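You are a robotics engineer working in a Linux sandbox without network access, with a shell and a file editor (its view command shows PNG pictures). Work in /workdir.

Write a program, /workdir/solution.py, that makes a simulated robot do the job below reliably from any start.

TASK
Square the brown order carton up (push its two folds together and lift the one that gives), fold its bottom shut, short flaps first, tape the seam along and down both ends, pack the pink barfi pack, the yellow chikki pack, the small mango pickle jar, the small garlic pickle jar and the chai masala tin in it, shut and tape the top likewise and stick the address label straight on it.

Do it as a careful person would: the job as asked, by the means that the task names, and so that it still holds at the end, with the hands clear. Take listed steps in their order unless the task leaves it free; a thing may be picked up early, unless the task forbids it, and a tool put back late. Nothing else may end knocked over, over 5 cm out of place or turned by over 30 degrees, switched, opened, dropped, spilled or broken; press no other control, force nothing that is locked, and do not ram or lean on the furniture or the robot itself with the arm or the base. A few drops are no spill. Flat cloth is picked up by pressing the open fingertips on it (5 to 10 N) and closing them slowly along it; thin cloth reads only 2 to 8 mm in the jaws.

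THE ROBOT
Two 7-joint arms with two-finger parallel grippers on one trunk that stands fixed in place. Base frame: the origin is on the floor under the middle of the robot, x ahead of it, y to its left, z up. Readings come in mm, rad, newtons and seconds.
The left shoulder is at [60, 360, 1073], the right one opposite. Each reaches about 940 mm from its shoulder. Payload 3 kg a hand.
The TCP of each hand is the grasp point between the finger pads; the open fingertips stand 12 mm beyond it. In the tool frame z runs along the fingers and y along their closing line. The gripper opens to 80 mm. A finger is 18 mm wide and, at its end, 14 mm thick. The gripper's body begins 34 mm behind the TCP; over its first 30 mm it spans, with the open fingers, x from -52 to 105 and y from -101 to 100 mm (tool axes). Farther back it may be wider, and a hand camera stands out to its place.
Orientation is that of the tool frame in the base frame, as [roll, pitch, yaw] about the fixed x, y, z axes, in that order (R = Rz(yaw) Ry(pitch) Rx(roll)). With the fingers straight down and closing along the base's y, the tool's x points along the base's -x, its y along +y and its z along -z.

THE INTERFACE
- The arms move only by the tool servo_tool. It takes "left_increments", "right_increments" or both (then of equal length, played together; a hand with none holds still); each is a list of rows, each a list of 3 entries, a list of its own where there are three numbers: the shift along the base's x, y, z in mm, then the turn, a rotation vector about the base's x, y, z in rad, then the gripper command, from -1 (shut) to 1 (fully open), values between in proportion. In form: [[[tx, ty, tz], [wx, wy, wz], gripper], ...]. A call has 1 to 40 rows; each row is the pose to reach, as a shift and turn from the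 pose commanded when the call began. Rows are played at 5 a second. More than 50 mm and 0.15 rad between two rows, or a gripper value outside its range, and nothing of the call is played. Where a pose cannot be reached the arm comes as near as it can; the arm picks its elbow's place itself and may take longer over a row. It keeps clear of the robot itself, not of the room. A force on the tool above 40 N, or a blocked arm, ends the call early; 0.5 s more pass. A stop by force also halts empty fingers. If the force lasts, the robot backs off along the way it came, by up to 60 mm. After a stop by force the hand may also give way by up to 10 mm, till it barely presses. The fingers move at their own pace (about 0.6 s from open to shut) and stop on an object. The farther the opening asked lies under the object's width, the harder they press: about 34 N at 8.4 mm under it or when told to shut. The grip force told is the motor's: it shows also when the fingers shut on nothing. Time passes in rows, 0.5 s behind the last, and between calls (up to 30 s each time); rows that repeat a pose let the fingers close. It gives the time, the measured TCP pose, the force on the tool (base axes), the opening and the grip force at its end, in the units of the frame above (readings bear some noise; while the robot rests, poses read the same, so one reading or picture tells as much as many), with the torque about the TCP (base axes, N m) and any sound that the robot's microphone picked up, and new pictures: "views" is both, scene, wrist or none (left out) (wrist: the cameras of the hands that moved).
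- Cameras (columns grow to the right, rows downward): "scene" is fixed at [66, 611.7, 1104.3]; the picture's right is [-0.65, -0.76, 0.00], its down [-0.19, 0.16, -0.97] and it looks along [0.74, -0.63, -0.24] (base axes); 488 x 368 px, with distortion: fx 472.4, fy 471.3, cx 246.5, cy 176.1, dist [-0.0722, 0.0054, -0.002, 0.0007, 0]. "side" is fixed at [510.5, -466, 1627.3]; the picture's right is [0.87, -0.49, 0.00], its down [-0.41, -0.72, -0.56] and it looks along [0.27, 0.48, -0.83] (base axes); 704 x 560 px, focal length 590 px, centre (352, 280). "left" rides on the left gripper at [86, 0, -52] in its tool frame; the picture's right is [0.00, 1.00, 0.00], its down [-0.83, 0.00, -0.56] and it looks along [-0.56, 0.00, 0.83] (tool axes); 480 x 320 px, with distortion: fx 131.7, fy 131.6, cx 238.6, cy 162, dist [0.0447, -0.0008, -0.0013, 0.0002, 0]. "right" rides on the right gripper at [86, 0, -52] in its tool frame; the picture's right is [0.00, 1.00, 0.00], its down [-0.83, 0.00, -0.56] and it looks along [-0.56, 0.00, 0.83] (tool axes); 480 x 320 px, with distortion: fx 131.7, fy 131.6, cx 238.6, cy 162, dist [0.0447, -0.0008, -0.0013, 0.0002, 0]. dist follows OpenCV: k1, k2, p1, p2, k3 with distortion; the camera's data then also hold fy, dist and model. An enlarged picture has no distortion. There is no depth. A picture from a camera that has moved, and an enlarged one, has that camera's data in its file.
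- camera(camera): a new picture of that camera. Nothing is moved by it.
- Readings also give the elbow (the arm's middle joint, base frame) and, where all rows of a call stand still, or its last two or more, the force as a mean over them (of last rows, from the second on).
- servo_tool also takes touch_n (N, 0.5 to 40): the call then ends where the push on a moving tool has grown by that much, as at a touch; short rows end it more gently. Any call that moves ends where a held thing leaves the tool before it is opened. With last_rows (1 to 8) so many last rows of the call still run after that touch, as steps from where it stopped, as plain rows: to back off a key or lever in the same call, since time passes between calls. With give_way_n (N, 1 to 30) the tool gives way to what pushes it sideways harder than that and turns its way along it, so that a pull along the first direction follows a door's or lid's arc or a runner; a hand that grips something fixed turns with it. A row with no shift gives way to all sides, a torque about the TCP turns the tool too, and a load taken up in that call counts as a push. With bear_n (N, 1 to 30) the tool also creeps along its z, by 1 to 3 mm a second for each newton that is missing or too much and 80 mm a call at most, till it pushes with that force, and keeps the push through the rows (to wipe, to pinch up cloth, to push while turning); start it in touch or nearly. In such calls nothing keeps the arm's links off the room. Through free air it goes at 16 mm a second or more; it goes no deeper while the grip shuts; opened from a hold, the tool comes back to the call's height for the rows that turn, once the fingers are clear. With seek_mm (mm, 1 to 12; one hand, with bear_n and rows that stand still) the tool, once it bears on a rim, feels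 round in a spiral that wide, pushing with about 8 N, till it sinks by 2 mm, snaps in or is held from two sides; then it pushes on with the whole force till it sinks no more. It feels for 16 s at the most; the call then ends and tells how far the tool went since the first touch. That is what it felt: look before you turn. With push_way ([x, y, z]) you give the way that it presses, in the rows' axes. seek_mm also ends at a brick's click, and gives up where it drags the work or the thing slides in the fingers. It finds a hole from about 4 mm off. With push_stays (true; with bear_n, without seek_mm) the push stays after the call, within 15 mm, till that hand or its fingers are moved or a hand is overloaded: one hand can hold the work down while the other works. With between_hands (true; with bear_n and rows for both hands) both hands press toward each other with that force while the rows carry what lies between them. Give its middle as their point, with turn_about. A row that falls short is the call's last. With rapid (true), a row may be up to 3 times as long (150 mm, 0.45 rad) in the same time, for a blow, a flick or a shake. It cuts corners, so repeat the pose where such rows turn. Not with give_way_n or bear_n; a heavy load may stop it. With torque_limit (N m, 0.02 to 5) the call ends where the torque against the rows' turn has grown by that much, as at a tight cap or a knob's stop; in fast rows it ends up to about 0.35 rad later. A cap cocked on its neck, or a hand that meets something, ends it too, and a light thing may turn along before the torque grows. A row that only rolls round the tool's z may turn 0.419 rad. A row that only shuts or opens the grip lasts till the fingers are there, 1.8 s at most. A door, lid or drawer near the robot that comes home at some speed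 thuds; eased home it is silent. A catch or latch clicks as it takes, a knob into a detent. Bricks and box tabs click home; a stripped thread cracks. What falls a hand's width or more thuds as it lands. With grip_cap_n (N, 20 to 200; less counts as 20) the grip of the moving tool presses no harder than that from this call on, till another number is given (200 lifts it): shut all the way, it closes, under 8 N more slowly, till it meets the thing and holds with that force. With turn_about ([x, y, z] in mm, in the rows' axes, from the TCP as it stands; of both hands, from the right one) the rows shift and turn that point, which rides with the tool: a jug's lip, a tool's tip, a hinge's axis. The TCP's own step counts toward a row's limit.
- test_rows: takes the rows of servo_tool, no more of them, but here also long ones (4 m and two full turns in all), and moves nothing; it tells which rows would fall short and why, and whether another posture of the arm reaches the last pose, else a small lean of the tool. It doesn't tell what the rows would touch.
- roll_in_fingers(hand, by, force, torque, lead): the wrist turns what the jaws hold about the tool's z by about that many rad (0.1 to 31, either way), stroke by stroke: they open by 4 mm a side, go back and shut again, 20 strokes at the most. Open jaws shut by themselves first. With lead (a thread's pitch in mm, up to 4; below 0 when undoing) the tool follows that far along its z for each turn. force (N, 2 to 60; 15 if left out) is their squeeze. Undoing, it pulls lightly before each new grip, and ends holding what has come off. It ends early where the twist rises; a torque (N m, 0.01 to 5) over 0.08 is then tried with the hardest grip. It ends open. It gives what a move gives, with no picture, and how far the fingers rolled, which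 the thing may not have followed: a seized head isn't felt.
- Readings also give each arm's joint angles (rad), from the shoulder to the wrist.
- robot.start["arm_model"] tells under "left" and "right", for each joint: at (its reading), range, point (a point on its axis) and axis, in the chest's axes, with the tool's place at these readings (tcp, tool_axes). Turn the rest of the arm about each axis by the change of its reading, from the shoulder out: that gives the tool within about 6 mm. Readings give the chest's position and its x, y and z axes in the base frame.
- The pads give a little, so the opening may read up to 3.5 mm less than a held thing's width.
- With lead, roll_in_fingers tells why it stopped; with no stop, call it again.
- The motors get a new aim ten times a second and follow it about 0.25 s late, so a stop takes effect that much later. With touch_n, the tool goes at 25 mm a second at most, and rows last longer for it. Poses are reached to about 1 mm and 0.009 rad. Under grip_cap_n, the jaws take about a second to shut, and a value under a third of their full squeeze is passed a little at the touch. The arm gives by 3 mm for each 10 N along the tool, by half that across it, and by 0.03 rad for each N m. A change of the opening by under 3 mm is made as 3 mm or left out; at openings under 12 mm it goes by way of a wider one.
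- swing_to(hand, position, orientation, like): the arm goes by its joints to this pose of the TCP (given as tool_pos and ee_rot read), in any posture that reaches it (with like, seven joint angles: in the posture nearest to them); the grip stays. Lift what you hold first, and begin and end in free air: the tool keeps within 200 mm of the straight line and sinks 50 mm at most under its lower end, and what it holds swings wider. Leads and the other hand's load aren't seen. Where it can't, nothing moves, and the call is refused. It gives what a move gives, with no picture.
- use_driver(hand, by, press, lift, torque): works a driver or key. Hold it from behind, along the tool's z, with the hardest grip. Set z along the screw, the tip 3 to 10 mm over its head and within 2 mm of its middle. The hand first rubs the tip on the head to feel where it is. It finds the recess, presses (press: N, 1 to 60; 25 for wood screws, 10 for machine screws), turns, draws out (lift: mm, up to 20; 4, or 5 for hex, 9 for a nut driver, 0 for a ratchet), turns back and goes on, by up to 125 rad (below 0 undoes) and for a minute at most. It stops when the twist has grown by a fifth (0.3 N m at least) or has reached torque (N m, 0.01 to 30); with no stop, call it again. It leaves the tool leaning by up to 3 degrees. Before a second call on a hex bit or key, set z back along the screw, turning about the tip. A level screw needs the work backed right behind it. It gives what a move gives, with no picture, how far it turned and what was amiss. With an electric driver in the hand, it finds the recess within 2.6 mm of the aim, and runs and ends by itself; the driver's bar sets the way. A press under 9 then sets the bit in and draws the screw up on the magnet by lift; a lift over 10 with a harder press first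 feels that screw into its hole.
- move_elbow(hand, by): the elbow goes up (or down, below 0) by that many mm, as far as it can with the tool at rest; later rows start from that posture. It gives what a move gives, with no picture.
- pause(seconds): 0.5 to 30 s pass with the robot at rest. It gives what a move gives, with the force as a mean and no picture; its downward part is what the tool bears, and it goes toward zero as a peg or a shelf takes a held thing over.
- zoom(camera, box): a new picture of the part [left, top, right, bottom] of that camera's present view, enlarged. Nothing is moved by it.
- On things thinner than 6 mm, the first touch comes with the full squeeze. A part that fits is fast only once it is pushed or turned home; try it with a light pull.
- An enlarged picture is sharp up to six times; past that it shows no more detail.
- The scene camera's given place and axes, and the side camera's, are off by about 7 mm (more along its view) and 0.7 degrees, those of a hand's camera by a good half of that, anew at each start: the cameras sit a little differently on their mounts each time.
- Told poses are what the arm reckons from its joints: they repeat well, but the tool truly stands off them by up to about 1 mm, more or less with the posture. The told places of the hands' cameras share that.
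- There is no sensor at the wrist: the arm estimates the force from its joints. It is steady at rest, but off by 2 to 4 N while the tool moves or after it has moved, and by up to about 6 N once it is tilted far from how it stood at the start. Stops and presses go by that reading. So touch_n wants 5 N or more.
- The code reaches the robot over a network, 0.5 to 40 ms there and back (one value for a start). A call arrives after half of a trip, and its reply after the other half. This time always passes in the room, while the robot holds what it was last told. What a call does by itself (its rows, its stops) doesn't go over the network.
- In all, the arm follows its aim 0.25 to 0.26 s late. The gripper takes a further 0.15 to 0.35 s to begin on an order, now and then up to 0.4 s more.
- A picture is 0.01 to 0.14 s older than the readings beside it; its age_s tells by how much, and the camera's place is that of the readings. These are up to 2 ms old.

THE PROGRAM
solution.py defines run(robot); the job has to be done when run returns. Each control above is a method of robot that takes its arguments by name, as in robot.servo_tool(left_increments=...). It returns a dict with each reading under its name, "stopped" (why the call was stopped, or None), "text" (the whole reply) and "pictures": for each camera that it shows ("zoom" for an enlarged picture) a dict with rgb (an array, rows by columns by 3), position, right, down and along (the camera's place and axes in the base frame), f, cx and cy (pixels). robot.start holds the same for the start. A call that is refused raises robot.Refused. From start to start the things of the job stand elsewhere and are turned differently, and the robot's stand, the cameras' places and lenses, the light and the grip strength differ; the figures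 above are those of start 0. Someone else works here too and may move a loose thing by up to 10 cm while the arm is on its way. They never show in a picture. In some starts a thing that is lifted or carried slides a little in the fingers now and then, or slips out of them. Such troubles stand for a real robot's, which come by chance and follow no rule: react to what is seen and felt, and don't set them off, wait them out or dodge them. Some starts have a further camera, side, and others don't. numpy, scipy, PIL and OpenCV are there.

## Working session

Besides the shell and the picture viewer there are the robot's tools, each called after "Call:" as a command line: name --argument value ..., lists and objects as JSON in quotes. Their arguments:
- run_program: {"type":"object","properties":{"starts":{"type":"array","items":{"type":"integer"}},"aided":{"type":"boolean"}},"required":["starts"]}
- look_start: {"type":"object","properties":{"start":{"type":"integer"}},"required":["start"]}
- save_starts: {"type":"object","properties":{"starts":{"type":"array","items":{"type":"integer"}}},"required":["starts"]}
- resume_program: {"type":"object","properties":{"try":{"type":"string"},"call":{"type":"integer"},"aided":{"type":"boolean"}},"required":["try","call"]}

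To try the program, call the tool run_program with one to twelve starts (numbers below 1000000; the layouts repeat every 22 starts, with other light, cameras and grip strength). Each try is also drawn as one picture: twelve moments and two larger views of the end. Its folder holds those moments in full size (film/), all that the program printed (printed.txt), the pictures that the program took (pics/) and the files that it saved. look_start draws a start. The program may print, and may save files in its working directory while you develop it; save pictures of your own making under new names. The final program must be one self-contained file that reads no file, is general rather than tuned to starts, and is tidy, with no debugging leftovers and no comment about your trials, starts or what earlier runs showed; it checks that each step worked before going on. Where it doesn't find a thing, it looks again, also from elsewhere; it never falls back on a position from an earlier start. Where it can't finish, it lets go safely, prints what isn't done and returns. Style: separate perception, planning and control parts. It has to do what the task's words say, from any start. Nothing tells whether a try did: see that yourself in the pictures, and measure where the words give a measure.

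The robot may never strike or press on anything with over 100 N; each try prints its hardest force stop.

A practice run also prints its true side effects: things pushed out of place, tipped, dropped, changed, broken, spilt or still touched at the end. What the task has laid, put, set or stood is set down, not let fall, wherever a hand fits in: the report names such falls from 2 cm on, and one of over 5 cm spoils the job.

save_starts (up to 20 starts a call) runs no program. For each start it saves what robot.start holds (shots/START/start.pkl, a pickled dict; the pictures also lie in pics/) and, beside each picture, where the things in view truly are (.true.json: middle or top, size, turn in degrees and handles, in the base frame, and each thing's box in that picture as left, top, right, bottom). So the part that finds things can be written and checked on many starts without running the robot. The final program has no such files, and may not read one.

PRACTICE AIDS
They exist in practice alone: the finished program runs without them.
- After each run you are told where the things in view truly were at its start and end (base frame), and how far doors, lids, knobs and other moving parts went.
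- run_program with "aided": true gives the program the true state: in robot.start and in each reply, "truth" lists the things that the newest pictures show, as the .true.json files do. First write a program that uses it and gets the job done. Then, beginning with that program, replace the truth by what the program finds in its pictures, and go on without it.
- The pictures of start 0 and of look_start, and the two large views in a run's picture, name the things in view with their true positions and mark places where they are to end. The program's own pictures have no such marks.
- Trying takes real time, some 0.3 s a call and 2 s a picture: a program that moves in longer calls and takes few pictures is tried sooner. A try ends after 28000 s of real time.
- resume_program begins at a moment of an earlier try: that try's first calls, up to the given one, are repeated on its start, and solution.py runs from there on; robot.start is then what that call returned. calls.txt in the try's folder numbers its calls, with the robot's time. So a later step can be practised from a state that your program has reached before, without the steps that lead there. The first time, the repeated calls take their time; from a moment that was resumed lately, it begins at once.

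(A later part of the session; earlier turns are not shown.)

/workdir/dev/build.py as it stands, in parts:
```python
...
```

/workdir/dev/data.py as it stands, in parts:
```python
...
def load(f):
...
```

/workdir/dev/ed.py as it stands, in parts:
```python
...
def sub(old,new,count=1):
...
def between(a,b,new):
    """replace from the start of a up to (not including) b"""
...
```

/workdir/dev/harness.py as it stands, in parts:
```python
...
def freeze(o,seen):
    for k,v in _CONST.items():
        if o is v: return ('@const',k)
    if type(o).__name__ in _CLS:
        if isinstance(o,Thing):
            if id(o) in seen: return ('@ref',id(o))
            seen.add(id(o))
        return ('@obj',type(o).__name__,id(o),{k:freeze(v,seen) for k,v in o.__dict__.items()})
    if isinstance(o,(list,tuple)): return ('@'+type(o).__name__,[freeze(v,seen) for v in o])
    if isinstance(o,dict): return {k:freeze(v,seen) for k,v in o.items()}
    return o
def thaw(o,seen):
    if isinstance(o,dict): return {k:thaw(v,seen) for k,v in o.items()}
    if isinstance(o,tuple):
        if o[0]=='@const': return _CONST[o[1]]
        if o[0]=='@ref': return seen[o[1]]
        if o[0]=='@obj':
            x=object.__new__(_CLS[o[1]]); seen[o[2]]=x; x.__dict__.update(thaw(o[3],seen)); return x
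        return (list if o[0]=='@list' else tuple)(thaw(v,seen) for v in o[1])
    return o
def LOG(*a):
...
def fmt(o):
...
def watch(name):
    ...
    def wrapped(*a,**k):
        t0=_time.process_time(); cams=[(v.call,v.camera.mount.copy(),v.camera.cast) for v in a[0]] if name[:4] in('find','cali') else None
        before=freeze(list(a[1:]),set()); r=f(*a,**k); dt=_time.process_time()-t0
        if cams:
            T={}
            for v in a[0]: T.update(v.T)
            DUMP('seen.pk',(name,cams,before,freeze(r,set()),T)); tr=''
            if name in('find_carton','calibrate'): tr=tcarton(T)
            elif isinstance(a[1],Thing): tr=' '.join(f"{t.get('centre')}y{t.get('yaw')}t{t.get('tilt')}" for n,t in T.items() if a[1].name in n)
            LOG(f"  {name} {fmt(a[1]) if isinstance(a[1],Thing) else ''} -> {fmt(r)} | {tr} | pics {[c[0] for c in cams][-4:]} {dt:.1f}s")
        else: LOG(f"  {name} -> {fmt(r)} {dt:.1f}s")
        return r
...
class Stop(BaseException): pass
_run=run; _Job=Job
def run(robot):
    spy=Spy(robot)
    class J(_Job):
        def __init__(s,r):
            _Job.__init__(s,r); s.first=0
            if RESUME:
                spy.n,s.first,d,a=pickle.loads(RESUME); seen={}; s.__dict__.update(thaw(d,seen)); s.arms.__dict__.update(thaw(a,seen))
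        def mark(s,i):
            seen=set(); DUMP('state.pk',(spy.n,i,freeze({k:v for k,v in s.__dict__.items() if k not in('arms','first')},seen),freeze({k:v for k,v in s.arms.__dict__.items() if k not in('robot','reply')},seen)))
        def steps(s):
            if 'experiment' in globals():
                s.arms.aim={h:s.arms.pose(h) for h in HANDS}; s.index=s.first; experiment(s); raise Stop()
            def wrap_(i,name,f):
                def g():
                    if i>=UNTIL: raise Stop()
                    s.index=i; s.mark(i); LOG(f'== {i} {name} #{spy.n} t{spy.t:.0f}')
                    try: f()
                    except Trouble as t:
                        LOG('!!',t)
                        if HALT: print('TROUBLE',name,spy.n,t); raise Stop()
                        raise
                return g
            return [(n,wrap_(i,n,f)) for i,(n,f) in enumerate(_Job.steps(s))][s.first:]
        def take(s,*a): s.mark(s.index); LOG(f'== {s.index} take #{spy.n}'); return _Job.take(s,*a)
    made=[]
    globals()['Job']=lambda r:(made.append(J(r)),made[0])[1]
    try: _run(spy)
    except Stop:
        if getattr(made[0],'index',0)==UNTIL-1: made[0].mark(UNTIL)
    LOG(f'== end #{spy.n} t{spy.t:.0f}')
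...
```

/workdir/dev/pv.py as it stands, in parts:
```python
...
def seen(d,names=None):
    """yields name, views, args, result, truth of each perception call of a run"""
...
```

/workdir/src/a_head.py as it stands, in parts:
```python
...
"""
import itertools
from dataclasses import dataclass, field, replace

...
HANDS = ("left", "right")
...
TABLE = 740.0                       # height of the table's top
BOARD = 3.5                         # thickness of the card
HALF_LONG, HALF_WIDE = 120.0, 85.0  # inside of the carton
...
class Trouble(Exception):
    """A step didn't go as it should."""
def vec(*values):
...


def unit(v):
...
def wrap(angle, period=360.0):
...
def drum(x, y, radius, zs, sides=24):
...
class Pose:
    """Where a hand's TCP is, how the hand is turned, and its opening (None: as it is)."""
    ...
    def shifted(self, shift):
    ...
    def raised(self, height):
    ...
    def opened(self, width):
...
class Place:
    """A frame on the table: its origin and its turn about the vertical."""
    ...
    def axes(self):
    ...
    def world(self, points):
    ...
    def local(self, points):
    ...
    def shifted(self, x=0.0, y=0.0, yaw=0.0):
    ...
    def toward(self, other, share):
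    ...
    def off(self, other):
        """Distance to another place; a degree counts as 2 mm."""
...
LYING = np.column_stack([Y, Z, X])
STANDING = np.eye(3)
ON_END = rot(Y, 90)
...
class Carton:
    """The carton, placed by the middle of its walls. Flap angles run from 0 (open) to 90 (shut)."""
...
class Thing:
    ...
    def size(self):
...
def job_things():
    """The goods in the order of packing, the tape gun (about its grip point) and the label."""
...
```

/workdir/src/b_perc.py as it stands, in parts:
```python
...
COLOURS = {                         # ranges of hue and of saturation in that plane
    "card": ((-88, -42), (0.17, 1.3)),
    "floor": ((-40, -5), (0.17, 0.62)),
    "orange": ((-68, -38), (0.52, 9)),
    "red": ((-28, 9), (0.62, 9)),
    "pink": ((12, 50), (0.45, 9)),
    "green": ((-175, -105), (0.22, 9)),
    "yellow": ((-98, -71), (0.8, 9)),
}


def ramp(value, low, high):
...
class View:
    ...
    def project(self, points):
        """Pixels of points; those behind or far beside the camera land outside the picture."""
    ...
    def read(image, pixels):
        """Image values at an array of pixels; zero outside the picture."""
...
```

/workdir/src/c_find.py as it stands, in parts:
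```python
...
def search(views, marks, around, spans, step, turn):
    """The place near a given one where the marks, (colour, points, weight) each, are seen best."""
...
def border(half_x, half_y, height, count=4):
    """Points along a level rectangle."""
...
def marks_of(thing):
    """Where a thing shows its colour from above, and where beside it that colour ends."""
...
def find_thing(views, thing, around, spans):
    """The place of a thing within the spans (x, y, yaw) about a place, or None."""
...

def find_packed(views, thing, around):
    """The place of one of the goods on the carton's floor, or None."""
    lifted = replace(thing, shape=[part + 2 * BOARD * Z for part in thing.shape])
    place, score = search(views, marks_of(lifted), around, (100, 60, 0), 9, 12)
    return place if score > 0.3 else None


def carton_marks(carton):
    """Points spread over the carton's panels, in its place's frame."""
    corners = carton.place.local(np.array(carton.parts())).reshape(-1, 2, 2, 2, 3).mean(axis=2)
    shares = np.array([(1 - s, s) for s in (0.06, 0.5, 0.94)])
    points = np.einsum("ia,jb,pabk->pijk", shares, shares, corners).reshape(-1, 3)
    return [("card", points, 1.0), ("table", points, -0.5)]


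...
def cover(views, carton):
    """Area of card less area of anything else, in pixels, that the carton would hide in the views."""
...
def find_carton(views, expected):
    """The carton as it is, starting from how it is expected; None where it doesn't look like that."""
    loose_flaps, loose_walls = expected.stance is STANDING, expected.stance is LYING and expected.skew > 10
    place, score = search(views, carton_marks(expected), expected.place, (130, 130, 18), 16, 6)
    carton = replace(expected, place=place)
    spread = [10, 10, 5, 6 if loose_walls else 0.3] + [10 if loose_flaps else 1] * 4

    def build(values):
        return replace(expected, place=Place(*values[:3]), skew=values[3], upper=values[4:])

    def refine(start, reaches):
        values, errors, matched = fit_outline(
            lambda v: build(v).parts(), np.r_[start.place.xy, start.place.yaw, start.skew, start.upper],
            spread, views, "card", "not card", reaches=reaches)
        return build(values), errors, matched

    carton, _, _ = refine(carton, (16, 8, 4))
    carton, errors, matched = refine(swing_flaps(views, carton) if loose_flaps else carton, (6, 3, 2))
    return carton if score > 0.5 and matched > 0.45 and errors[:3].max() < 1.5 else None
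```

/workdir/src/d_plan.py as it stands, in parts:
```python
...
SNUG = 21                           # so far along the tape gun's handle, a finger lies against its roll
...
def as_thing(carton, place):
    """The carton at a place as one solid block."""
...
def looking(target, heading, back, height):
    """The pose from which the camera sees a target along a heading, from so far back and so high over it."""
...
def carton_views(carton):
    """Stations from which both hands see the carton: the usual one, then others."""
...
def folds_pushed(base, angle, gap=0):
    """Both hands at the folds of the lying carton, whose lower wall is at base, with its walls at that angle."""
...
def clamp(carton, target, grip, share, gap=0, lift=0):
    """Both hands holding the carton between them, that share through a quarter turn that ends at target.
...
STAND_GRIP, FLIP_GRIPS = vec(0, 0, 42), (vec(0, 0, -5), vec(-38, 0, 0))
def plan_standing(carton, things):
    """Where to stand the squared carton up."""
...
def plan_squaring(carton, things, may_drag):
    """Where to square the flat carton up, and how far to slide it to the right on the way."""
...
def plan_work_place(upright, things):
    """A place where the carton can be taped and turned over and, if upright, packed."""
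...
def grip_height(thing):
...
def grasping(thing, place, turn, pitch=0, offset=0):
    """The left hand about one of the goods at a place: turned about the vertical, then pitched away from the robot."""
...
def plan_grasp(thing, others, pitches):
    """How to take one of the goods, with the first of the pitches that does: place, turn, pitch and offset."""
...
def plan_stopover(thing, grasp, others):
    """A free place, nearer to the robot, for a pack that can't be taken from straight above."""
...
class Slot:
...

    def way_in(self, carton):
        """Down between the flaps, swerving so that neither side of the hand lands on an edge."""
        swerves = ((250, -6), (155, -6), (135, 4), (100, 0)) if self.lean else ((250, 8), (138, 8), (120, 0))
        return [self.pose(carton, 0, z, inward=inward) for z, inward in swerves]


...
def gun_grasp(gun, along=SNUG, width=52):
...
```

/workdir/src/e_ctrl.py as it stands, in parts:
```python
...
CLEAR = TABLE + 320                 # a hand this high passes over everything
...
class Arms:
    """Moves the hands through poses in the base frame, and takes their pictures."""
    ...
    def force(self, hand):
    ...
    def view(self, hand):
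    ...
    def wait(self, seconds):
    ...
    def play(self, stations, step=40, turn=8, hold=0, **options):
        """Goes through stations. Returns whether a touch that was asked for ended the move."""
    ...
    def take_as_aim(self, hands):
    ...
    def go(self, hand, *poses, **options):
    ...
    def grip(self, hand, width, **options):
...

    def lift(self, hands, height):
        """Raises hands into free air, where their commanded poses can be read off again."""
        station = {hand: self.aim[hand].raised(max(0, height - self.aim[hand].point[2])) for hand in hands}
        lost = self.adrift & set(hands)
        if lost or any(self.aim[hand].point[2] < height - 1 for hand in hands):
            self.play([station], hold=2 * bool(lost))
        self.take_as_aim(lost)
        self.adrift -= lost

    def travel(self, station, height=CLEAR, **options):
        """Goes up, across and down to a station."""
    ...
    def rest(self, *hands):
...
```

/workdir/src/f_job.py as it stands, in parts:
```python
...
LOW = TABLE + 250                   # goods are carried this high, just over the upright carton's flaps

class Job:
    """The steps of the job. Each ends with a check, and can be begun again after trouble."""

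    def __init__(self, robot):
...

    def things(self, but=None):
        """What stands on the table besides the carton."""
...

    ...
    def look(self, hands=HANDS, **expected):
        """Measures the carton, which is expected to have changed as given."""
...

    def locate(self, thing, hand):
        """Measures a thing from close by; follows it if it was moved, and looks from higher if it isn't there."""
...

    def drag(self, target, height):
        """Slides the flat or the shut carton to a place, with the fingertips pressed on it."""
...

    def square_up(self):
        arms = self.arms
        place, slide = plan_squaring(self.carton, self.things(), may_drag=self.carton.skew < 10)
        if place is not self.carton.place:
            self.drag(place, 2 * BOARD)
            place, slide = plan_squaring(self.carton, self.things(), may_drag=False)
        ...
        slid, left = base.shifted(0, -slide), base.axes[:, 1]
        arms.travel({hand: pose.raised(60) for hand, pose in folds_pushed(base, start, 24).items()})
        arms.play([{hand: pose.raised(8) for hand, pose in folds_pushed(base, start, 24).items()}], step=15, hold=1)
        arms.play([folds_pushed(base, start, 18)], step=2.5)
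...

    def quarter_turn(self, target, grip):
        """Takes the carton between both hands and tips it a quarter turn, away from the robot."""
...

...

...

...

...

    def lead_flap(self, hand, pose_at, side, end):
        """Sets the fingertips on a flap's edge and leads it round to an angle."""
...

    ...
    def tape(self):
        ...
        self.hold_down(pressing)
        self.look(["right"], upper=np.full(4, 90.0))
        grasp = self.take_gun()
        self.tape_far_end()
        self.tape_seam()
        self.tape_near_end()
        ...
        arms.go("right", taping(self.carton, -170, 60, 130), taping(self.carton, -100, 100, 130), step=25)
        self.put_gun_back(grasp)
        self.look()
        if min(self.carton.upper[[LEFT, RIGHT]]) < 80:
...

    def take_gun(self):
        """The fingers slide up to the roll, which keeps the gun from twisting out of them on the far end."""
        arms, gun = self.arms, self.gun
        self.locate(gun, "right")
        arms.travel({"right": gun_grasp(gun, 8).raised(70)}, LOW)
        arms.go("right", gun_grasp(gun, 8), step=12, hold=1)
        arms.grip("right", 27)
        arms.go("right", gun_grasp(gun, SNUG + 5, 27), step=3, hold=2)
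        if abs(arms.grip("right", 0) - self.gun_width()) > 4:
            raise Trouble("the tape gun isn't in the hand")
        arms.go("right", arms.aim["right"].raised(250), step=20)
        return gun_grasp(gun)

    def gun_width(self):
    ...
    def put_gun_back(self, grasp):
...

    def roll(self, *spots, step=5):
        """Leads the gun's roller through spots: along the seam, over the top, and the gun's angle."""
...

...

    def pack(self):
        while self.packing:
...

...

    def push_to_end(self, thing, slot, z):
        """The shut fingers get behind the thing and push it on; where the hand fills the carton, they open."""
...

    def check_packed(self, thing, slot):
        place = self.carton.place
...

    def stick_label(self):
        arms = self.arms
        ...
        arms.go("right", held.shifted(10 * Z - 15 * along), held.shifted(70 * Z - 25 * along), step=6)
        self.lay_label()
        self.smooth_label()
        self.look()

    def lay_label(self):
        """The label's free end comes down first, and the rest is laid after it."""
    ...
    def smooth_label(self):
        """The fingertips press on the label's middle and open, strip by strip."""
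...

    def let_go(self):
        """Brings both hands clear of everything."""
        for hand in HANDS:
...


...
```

```bash
cd /workdir/dev; ls ../runs/077_start11/pics/*left.png | tail -8 | tr '\n' ' '; python3 - <<'EOF'
import glob,cv2,numpy as np
fs=sorted(glob.glob('/workdir/runs/077_start11/pics/*left.png'))
import json
out=[]
for f in fs:
    j=json.load(open(f[:-3]+'json'))
    p=j.get('position') or j.get('camera',{}).get('position')
    if abs(p[2]-1110)<6 and abs(p[0]-664)<12 and abs(p[1]+62)<12: out.append(f)
print(out)
ims=[cv2.resize(cv2.imread(f)[40:220,120:360],None,fx=2.6,fy=2.6,interpolation=cv2.INTER_CUBIC) for f in (out[1],out[-1])]
cv2.imwrite('/tmp/a.png',np.hstack(ims))
EOF
cat pv.py
```

```text
../runs/077_start11/pics/325_left.png ../runs/077_start11/pics/339_left.png ../runs/077_start11/pics/343_left.png ../runs/077_start11/pics/346_left.png ../runs/077_start11/pics/360_left.png ../runs/077_start11/pics/364_left.png ../runs/077_start11/pics/375_left.png ../runs/077_start11/pics/386_left.png ['/workdir/runs/077_start11/pics/256_left.png', '/workdir/runs/077_start11/pics/284_left.png', '/workdir/runs/077_start11/pics/312_left.png', '/workdir/runs/077_start11/pics/343_left.png', '/workdir/runs/077_start11/pics/364_left.png']
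from data import *
import time,pickle
RESUME=None; UNTIL=99; HALT=1
exec(''.join(open(f).read() for f in sorted(glob.glob('/workdir/src/[a-z]_*.py'))))
_h=open('/workdir/dev/harness.py').read(); exec(_h[:_h.index('def LOG')]+_h[_h.index('def tcarton'):_h.index('def watch')])
np.set_printoptions(precision=1,suppress=True,linewidth=200)
def draw(view,parts,inside='card',outside='table',k=2,reach=3,spacing=9):
    im=cv2.resize(view.rgb[:,:,::-1].astype(np.uint8),None,fx=k,fy=k,interpolation=cv2.INTER_CUBIC)
    w,px,n=outline(view,parts,spacing)
    if len(px):
        o,f=find_edges(view,px,n,inside,outside,reach)
        for p,nn,oo,ff in zip(px,n,o,f):
            q=((p+.5)*k-.5); cv2.circle(im,tuple(int(x*16) for x in q),16,(0,255,0) if ff else (0,0,255),-1,cv2.LINE_AA,4)
            if ff: cv2.line(im,tuple(int(x*16) for x in q),tuple(int(x*16) for x in q+nn*oo*k*5),(255,255,255),1,cv2.LINE_AA,4)
    return im
def sheet(ims,cols):
    H=max(i.shape[0] for i in ims); W=max(i.shape[1] for i in ims)
    ims=[np.pad(i,((0,H-i.shape[0]),(0,W-i.shape[1]),(0,0))) for i in ims]; ims+=[np.zeros((H,W,3),np.uint8)]*(-len(ims)%cols)
    cv2.imwrite('/tmp/a.png',np.vstack([np.hstack(ims[i:i+cols]) for i in range(0,len(ims),cols)]))
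def loadall(f):
    o=[]
    if not os.path.exists(f): return o
    with open(f,'rb') as h:
        while True:
            try: o.append(pickle.load(h))
            except EOFError: return o
def seen(d,names=None):
    """yields name, views, args, result, truth of each perception call of a run"""
    calls=[int(l.split()[0]) for l in open(d+'/calls.txt') if l.split()[-1] in('camera','zoom')]
    files=sorted((f for f in glob.glob(d+'/pics/*.png') if not f.split('/')[-1].startswith('000')),key=lambda f:int(f.split('/')[-1].split('_')[0]))
    F=dict(zip(calls[::-1],files[::-1]))
    for name,cams,a,r,T in loadall(d+'/seen.pk'):
        if names and name not in names: continue
        views=[]; C={}
        for call,mount,cast in cams:
            f=F[call]; h=f.split('_')[-1][:-4]
            if h not in C: C[h]=Camera(); C[h].mount=mount; C[h].cast=cast
            v=View(load(f),C[h]); v.call=call; views.append(v)
        yield name,views,thaw(a,{}),thaw(r,{}),T
```

View /tmp/a.png

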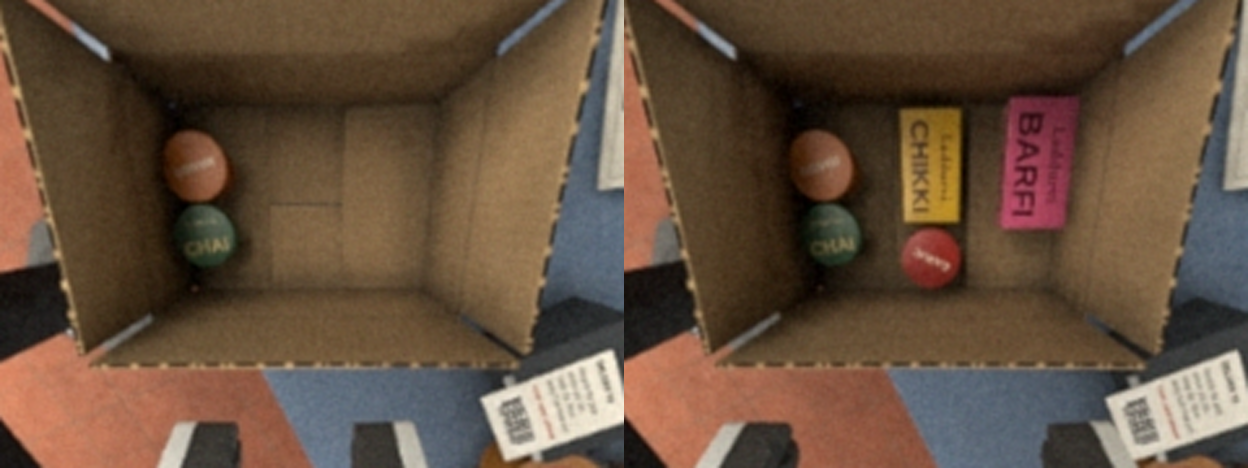

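```bash
cd /workdir/dev; cat > t9.py <<'EOF'
from pv import *
for name,views,a,r,T in seen('/workdir/runs/077_start11',['find_packed']): pass
v=views[0]
def t(p,r=20): 
    px=v.project(drum(p[0],p[1],r,[p[2]],12)); x=v.read(v.tint,px); m=np.median(x,axis=0); return f"{m[0]:.2f} {m[1]:.2f} hue {np.degrees(np.arctan2(m[1],m[0])):.0f} sat {np.hypot(*m):.2f} sd {x.std(axis=0).round(2).tolist()}"
for n,x in T.items():
    if 'carton' not in n and 'label' not in n and 'gun' not in n: print(n,t([*x['centre'][:2],785]))
P=Place(664,-62,-24)
for q in ((-45,0,7),(45,-40,7),(-125,0,90),(0,90,80),(125,0,80),(-95,70,10)): print(q,t(P.world(q),8))
EOF
python3 t9.py
```

```text
pink barfi pack 0.82 0.35 hue 23 sat 0.89 sd [0.03999999910593033, 0.019999999552965164]
yellow chikki pack 0.22 -0.80 hue -74 sat 0.83 sd [0.029999999329447746, 0.25]
small mango pickle jar 0.41 -0.30 hue -35 sat 0.51 sd [0.10000000149011612, 0.2800000011920929]
small garlic pickle jar 0.86 -0.06 hue -4 sat 0.86 sd [0.1599999964237213, 0.05000000074505806]
chai masala tin -0.14 -0.25 hue -119 sat 0.28 sd [0.07999999821186066, 0.11999999731779099]
(-45, 0, 7) 0.18 -0.26 hue -56 sat 0.31 sd [0.019999999552965164, 0.019999999552965164]
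(45, -40, 7) 0.19 -0.26 hue -54 sat 0.32 sd [0.009999999776482582, 0.009999999776482582]
(-125, 0, 90) 0.32 -0.46 hue -55 sat 0.56 sd [0.019999999552965164, 0.05000000074505806]
(0, 90, 80) 0.30 -0.36 hue -51 sat 0.47 sd [0.03999999910593033, 0.05999999865889549]
(125, 0, 80) 0.19 -0.25 hue -54 sat 0.31 sd [0.009999999776482582, 0.009999999776482582]
(-95, 70, 10) 0.29 -0.35 hue -51 sat 0.45 sd [0.05000000074505806, 0.05000000074505806]
```

```bash
cd /workdir/dev; cat > e.py <<'EOF'
from ed import *
# ---- perception
between('''def find_packed(''','''def carton_marks''','''def find_packed(view, thing, carton):
    """The place of one of the goods on the carton's floor, or None. Its hue is told from that of the card round it."""
    card = np.median(view.read(view.tint, view.project(carton.place.world(border(HALF_LONG, HALF_WIDE, 80, 9)))), axis=0)
    along, across = view.tint @ unit(card), view.tint @ unit((-card[1], card[0]))
    hue, (low, high) = np.degrees(np.arctan2(across, along)), HUE_FROM_CARD[thing.colour]
    view.maps[thing.colour] = (ramp(np.abs(across), 0.05, 0.1) * (hue > low) * (hue < high)).astype(np.float32)
    lifted = replace(thing, shape=[part + 2 * BOARD * Z for part in thing.shape])
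    place, score = search([view], marks_of(lifted), carton.place.shifted(yaw=90), (126, 108, 0 if thing.is_round else 84), 9, 12)
    return place if score > 0.45 and np.all(np.abs(carton.place.local(place.world(0 * Z))[:2]) < (HALF_LONG, HALF_WIDE)) else None


''')
sub('''    "yellow": ((-98, -71), (0.8, 9)),
}
''','''    "yellow": ((-98, -71), (0.8, 9)),
}
HUE_FROM_CARD = {"green": (-130, -45), "yellow": (-45, 0), "orange": (0, 32), "red": (32, 64), "pink": (64, 120)}
''')
sub('''    "floor": ((-40, -5), (0.17, 0.62)),
''','')
sub('''    return carton if score > 0.5 and matched > 0.45 and errors[:3].max() < 1.5 else None
''','''    return carton if score > 0.5 and matched > 0.45 and errors[:3].max() < 1.5 else None


def find_carton_among(views, guesses):
    """The carton as the guess that suits the views best makes it out, or None."""
    guesses = guesses + [replace(guess, skew=skew) for guess in guesses if guess.stance is LYING for skew in (2, 18, 35, 55, 75)]
    found = [carton for carton in (find_carton(views, guess) for guess in guesses) if carton]
    return max(found, key=lambda carton: cover(views, carton), default=None)
''')
# ---- job
between('''class Job:''','''    def things(self''','''ATTEMPTS = 4


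class Job:
    """The steps of the job. Each ends with a check, and can be begun again after trouble."""

    def __init__(self, robot):
        self.arms = Arms(robot)
        self.goods, self.gun, self.label = job_things()
        self.carton = None
        self.packing = []           # the goods that are still to be packed, each with its slot
        self.held = {}              # by hand: the thing that it has taken, and the pose that puts it back
        self.strays = set()         # goods that may lie on the table or in the carton
        self.gun_home = None
        self.surveys = 0

    def steps(self):
        return [("find the things", self.survey), ("square the carton up", self.square_up),
                ("stand it on its top", self.stand_up), ("fold the bottom's short flaps", self.fold_short_flaps),
                ("turn it to the work place", self.swing_round), ("fold the bottom's long flaps", self.fold_long_flaps),
                ("tape the bottom", self.tape), ("tip it on its end", self.tip_on_end), ("stand it upright", self.tip_upright),
                *[("pack the goods", self.pack_next)] * len(self.goods),
                ("fold the top's short flaps", self.fold_short_flaps), ("fold the top's long flaps", self.fold_long_flaps),
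                ("tape the top", self.tape), ("stick the label on", self.stick_label), ("smooth the label", self.smooth_label),
                ("bring the hands clear", lambda: self.arms.rest(*HANDS))]

    def attempt(self, name, step):
        """Does a step, and after trouble sorts things out and begins it again. Returns whether it was done."""
        before = self.carton
        for again in range(ATTEMPTS):
            try:
                if again:
                    self.let_go()
                    self.look_afresh(before)
                step()
                return True
            except (Trouble, self.arms.robot.Refused) as trouble:
                print(f"Trouble in trying to {name}: {trouble}")
        return False

    def let_go(self):
        """Brings both hands clear, and puts back what they still hold."""
        arms = self.arms
        arms.take_as_aim(HANDS)
        arms.adrift.update(HANDS)
        arms.wait(1)
        for hand in HANDS:
            if hand in self.held and arms.width(hand) < 8:
                thing, _ = self.held.pop(hand)
                thing.place = Place(*arms.pose(hand).point[:2], thing.place.yaw)
                self.strays.add(thing)
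            if hand not in self.held:
                arms.grip(hand, min(80, arms.width(hand) + 10))
                arms.go(hand, arms.aim[hand].shifted(-15 * arms.aim[hand].axes[:, 2]), step=8)
        arms.lift(HANDS, CLEAR, step=15)
        for hand in sorted(HANDS, key=lambda hand: hand in self.held):
            if hand in self.held:
                self.put_back(hand)
            arms.rest(hand)

    def put_back(self, hand):
        self.set_down(hand, self.held[hand][1], 200)

    def set_down(self, hand, pose, height):
        """Brings what a hand holds from that height down to a pose, or till it stands, and lets go of it."""
        arms = self.arms
        arms.go(hand, pose.raised(height).opened(0), pose.raised(22).opened(0), step=25)
        self.release(hand, pose)
        arms.go(hand, arms.aim[hand].raised(70), step=20)

    def release(self, hand, pose):
        """The last bit of the way down is felt, as the thing may have slid in the fingers."""
        self.arms.go(hand, pose.opened(0), step=4, hold=1, touch_n=10)
        self.arms.grip(hand, pose.width)
        del self.held[hand]

''')
sub('''    def locate(self, thing, hand):''','''    def look_afresh(self, before):
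        """Measures the carton after trouble, when it may be as it was before the step or as it was to become."""
        views = []
        for station in carton_views(self.carton) if self.carton else ():
            self.arms.travel(station, hold=2)
            views += [self.arms.view(hand) for hand in HANDS]
            found = find_carton_among(views, [self.carton, before or self.carton])
            if found:
                self.carton = found
                return
        if views:
            raise Trouble("the carton isn't to be made out")

    def locate(self, thing, hand):''')
sub('''    def drag(self, target, height):''','''    def approach(self, thing, hand, pose, height):
        """Brings a hand to a pose close to a thing, and makes sure that the thing hasn't been moved meanwhile."""
        place = thing.place
        self.arms.travel({hand: pose}, height, hold=2)
        found = find_thing([self.arms.view(hand)], thing, place, (36, 36, 12))
        if found is None or found.off(place) > 8:
            self.locate(thing, hand)
            if thing.place.off(place) > 5:
                raise Trouble(f"the {thing.name} has been moved")
            self.arms.travel({hand: pose}, height)

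    def seize(self, thing, hand, pose):
        """Shuts the fingers on a thing, which the pose puts back."""
        width = self.arms.grip(hand, 0)
        if abs(width - np.ptp(thing.shape[0][:, 1])) > 5:
            raise Trouble(f"the {thing.name} isn't in the hand")
        self.held[hand] = thing, pose

    def drag(self, target, height):''')
sub('''        arms = self.arms
        place, slide = plan_squaring(''','''        arms = self.arms
        if abs(self.carton.skew - 90) < 6:
            return
        place, slide = plan_squaring(''')
sub('''        arms.travel({hand: pose.raised(60) for hand, pose in folds_pushed(base, start, 24).items()})
''','''        self.approach_carton({hand: pose.raised(60) for hand, pose in folds_pushed(base, start, 24).items()})
''')
sub('''    def seize(self''','''    def approach_carton(self, station):
        place = self.carton.place
        self.arms.travel(station, hold=2)
        found = find_carton([self.arms.view(hand) for hand in HANDS], self.carton)
        if found is None or found.place.off(place) > 8:
            self.look()
            if self.carton.place.off(place) > 5:
                raise Trouble("the carton has been moved")
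            self.arms.travel(station)

    def seize(self''')
between('''    def quarter_turn(self''','''    def lead_flap''','''    def quarter_turn(self, target, grip, **turned):
        """Takes the carton between both hands and tips it a quarter turn, away from the robot."""
        arms, carton = self.arms, self.carton

        def station(*args):
            return clamp(carton, target, grip, *args)

        def squeeze():
            return (arms.force("left") - arms.force("right")) @ carton.place.axes[:, 1] / 2

        arms.travel(station(0, 24, 70))
        arms.play([station(0, 18, 10), station(0, 14, 0)], step=15, hold=2)
        loose = squeeze()
        arms.play([station(0)], step=3, hold=2)
        if squeeze() - loose < 5:
            raise Trouble("the hands didn't get hold of the carton")
        self.carton = replace(carton, **turned)
        arms.play([station(share, 0, 12) for share in np.linspace(0, 1, 10)], step=12, turn=5, hold=1)
        arms.play([station(1)], step=3, hold=1)
        arms.play([station(1, 14, 0), station(1, 18, 10), station(1, 24, 70)], step=10)
        self.look()

    def stand_up(self):
        if self.carton.stance is LYING:
            self.square_up()
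            target = plan_standing(self.carton, self.things())
            self.quarter_turn(target, STAND_GRIP, place=target.shifted(yaw=-90), stance=STANDING)

    def tip_on_end(self):
        if self.carton.stance is STANDING:
            target = self.carton.place.toward(plan_work_place(True, self.things()), 0.5)
            self.quarter_turn(target, FLIP_GRIPS[0], place=target, stance=ON_END)

    def tip_upright(self):
        if self.carton.stance is ON_END:
            target = plan_work_place(True, self.things())
            self.quarter_turn(target, FLIP_GRIPS[1], place=target, stance=STANDING, upper=np.zeros(4), lower=90)

''')
sub('''        if abs(self.carton.skew - 90) < 6:
            return''','''        if abs(self.carton.skew - 90) <= 8:
            return''')
sub('''        self.look(["right"], upper=np.full(4, 90.0))
        grasp = self.take_gun()
''','''        self.look(["right"], upper=np.full(4, 90.0))
        self.carton.upper[:] = 90
        self.take_gun()
''')
sub('''        self.put_gun_back(grasp)
''','''        self.put_back("right")
''')
between('''        self.locate(gun, "right")''','''    def roll(self''','''        self.locate(gun, "right")
        self.gun_home = self.gun_home or gun_grasp(gun)
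        self.approach(gun, "right", gun_grasp(gun, 8).raised(70), LOW)
        self.descend("right", gun_grasp(gun, 8))
        arms.grip("right", 27)
        arms.go("right", gun_grasp(gun, SNUG + 5, 27), step=3, hold=2)
        self.seize(gun, "right", self.gun_home)
        arms.go("right", arms.aim["right"].raised(250), step=20)

''')
sub('''    def put_back(self, hand):
        self.set_down(hand, self.held[hand][1], 200)
''','''    def put_back(self, hand):
        thing, pose = self.held[hand]
        if thing is self.gun:
            self.arms.go(hand, Pose(vec(650, -400, 1100), pose.axes), step=30)
        self.set_down(hand, pose, 220)
''')
sub('''    def seize(self''','''    def descend(self, hand, pose):
        if self.arms.go(hand, pose, step=5, hold=1, touch_n=14):
            raise Trouble("the fingers landed on something")

    def seize(self''')
between('''    def pack(self):''','''    def push_to_end''','''    def pack_next(self):
        arms, (thing, slot) = self.arms, self.packing[0]
        arms.rest("right")
        inside = self.look_inside(thing) if thing in self.strays else None
        if inside is None:
            self.take(thing, slot.lean)
            self.set_in(thing, slot)
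        elif slot.takes(self.carton, inside):
            self.take_again(thing, slot, inside)
        self.look()
        arms.rest("right")
        if self.look_inside(thing) is None:
            raise Trouble(f"the {thing.name} isn't in the carton")
        del self.packing[0]

    def look_inside(self, thing):
        place = self.carton.place
        self.arms.travel({"left": looking(place.world(0 * Z), place.yaw - 90, 0, 370)}, hold=2)
        return find_packed(self.arms.view("left"), thing, self.carton)

    def take(self, thing, lean):
        """Picks one of the goods up, leaning as its slot asks; a far pack is first brought nearer."""
        others = self.things(but=thing) + [as_thing(self.carton, self.carton.place)]
        self.locate(thing, "left")
        grasp = plan_grasp(thing, others, (lean,) if thing.is_round else (0, 15, 22, 30, 36))
        if grasp[2] != lean:
            stopover = plan_stopover(thing, grasp, others)
            self.pick(thing, grasping(thing, *grasp))
            self.set_down("left", grasping(thing, stopover, *grasp[1:]), 60)
            thing.place = stopover
            self.locate(thing, "left")
            grasp = plan_grasp(thing, others, (lean,))
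        self.pick(thing, grasping(thing, *grasp))

    def pick(self, thing, pose):
        self.approach(thing, "left", pose.raised(60), TABLE + 130)
        self.descend("left", pose)
        self.seize(thing, "left", pose)
        self.arms.go("left", pose.raised(60).opened(0), step=20)

    def take_again(self, thing, slot, place):
        """One of the goods that fell into its slot is lifted a little and set down properly."""
        arms, carton = self.arms, self.carton
        x, z = np.clip(carton.place.local(place.world(0 * Z))[0], -17, 17), slot.height(thing)
        way = slot.way_in(carton)
        arms.travel({"left": way[0].opened(80)}, LOW)
        arms.go("left", *way[1:], slot.pose(carton, x, z + 40), step=12)
        self.descend("left", slot.pose(carton, x, z + BOARD))
        self.seize(thing, "left", grasping(thing, plan_stopover(thing, (None, -180), self.things(but=thing)), -180))
        arms.go("left", slot.pose(carton, x, z + 22), step=8)
        self.lower_in(thing, slot)

    def set_in(self, thing, slot):
        way = slot.way_in(self.carton)
        self.arms.travel({"left": way[0]}, LOW, step=30)
        self.arms.go("left", *way[1:], step=12)
        self.lower_in(thing, slot)

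    def lower_in(self, thing, slot):
        arms, carton, z = self.arms, self.carton, slot.height(thing)
        arms.go("left", slot.pose(carton, slot.x, z + 20), step=12)
        self.strays.add(thing)
        self.release("left", slot.pose(carton, slot.x, z, thing.size[1] + 12))
        if slot.x:
            self.push_to_end(thing, slot, z)
        arms.go("left", slot.pose(carton, 0, 100), slot.way_in(carton)[0], step=20)

''')
between('''    def check_packed''','''    def stick_label''','')
sub('''    def way_in(self, carton):''','''    def height(self, thing):
        """Of the hand when the thing stands; the short flaps don't cover the middle of the floor."""
        return grip_height(thing) + (2 * BOARD if self.x else BOARD + 1)

    def takes(self, carton, place):
        """Whether a thing at that place in the carton can be gripped as in this slot."""
        x, y, _ = carton.place.local(place.world(0 * Z))
        return abs(x) < 28 and abs(y - self.y) < 14 and abs(wrap(place.yaw - carton.place.yaw - 90, 180)) < 15

    def way_in(self, carton):''')
sub('''        self.lay_label()
        self.smooth_label()
        self.look()
''','''        self.lay_label()
''')
sub('''    def lift(self, hands, height):''','''    def lift(self, hands, height, step=40):''')
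sub('''self.play([station], hold=2 * bool(lost))''','''self.play([station], step, hold=2 * bool(lost))''')
between('''    def let_go(self):
        """Brings both hands clear of everything."""''',None,'''
def run(robot):
    job = Job(robot)
    steps = job.steps()
    for index, (name, step) in enumerate(steps):
        if not job.attempt(name, step):
            print("Not done: " + "; ".join(dict.fromkeys(name for name, _ in steps[index:])))
            with contextlib.suppress(Trouble, robot.Refused):
                job.let_go()
            return
''')
sub('import itertools\n','import contextlib\nimport itertools\n')
EOF
python3 e.py
python3 - <<'EOF'
s=open('/workdir/dev/harness.py').read()
s=s.replace("""    if isinstance(o,(list,tuple)): return ('@'+type(o).__name__""","""    if isinstance(o,(list,tuple,set)): return ('@'+type(o).__name__""")
s=s.replace("return (list if o[0]=='@list' else tuple)(","return {'@list':list,'@set':set,'@tuple':tuple}[o[0]](")
s=s.replace("        def take(s,*a): s.mark(s.index); LOG(f'== {s.index} take #{spy.n}'); return _Job.take(s,*a)\n","")
s=s.replace("""cams=[(v.call,v.camera.mount.copy(),v.camera.cast) for v in a[0]] if name[:4] in('find','cali') else None""","""VS=a[0] if isinstance(a[0],list) else [a[0]]; cams=[(v.call,v.camera.mount.copy(),v.camera.cast) for v in VS] if name[:4] in('find','cali') else None""")
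s=s.replace("for v in a[0]: T.update(v.T)","for v in VS: T.update(v.T)")
s=s.replace("if name in('find_carton','calibrate'): tr","if name in('find_carton','calibrate','find_carton_among'): tr")
open('/workdir/dev/harness.py','w').write(s)
EOF
cat > t9.py <<'EOF'
from pv import *
goods=job_things()[0]
for name,views,a,r,T in seen('/workdir/runs/077_start11',['find_packed']):
    c=Carton(Place(664,-62,-24),STANDING,lower=90)
    for g in goods:
        t0=time.time(); p=find_packed(views[0],g,c); tr=[t['centre'][:2] for n,t in T.items() if g.name in n]
        print(g.name[:6],fmt(p),tr,end=' | ')
    print(round(time.time()-t0,2))
EOF
python3 t9.py; python3 build.py halt=0
```

```text
mango  None [[651.0, 247.0]] | chai m (571.0,-53.0,66.0) [[571.0, -50.0]] | barfi  None [[760.0, 356.0]] | chikki None [[857.0, 216.0]] | garlic None [[603.0, 350.0]] | 0.01
mango  (598.0,1.0,66.0) [[592.0, 2.0]] | chai m (571.0,-53.0,66.0) [[571.0, -50.0]] | barfi  None [[760.0, 356.0]] | chikki (556.0,-50.0,138.0) [[857.0, 216.0]] | garlic None [[603.0, 350.0]] | 0.01
mango  (595.0,-2.0,66.0) [[592.0, 2.0]] | chai m (571.0,-53.0,66.0) [[572.0, -50.0]] | barfi  (757.0,-71.0,66.0) [[759.0, -73.0]] | chikki (568.0,-38.0,-22.0) [[857.0, 216.0]] | garlic None [[603.0, 350.0]] | 0.01
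mango  (595.0,-2.0,66.0) [[592.0, 2.0]] | chai m (574.0,-56.0,66.0) [[572.0, -50.0]] | barfi  (757.0,-71.0,66.0) [[759.0, -73.0]] | chikki (676.0,-32.0,66.0) [[676.0, -35.0]] | garlic None [[603.0, 350.0]] | 0.01
mango  (598.0,1.0,66.0) [[592.0, 2.0]] | chai m (571.0,-53.0,66.0) [[572.0, -50.0]] | barfi  (757.0,-71.0,66.0) [[759.0, -73.0]] | chikki (676.0,-32.0,66.0) [[676.0, -35.0]] | garlic (643.0,-107.0,66.0) [[645.0, -106.0]] | 0.01
```

```bash
cd /workdir/dev; cat > e.py <<'EOF'
from ed import *
sub('''    view.maps[thing.colour] = (ramp(np.abs(across), 0.05, 0.1) * (hue > low) * (hue < high)).astype(np.float32)
''','''    vivid = ramp(np.hypot(along, across) / COLOURS[thing.colour][1][0], 0.6, 0.75)
    view.maps[thing.colour] = (vivid * ramp(np.abs(across), 0.05, 0.1) * (hue > low) * (hue < high)).astype(np.float32)
''')
EOF
python3 e.py; python3 t9.py | cut -c1-230 | sed -n 2,4p; python3 build.py halt=0
```

```text
mango  (598.0,1.0,66.0) [[592.0, 2.0]] | chai m (571.0,-53.0,66.0) [[571.0, -50.0]] | barfi  None [[760.0, 356.0]] | chikki None [[857.0, 216.0]] | garlic None [[603.0, 350.0]] | 0.01
mango  (598.0,1.0,66.0) [[592.0, 2.0]] | chai m (571.0,-53.0,66.0) [[572.0, -50.0]] | barfi  (757.0,-71.0,66.0) [[759.0, -73.0]] | chikki None [[857.0, 216.0]] | garlic None [[603.0, 350.0]] | 0.01
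mango  (601.0,1.0,66.0) [[592.0, 2.0]] | chai m (571.0,-53.0,66.0) [[572.0, -50.0]] | barfi  (757.0,-71.0,66.0) [[759.0, -73.0]] | chikki (682.0,-32.0,70.0) [[676.0, -35.0]] | garlic None [[603.0, 350.0]] | 0.01
```

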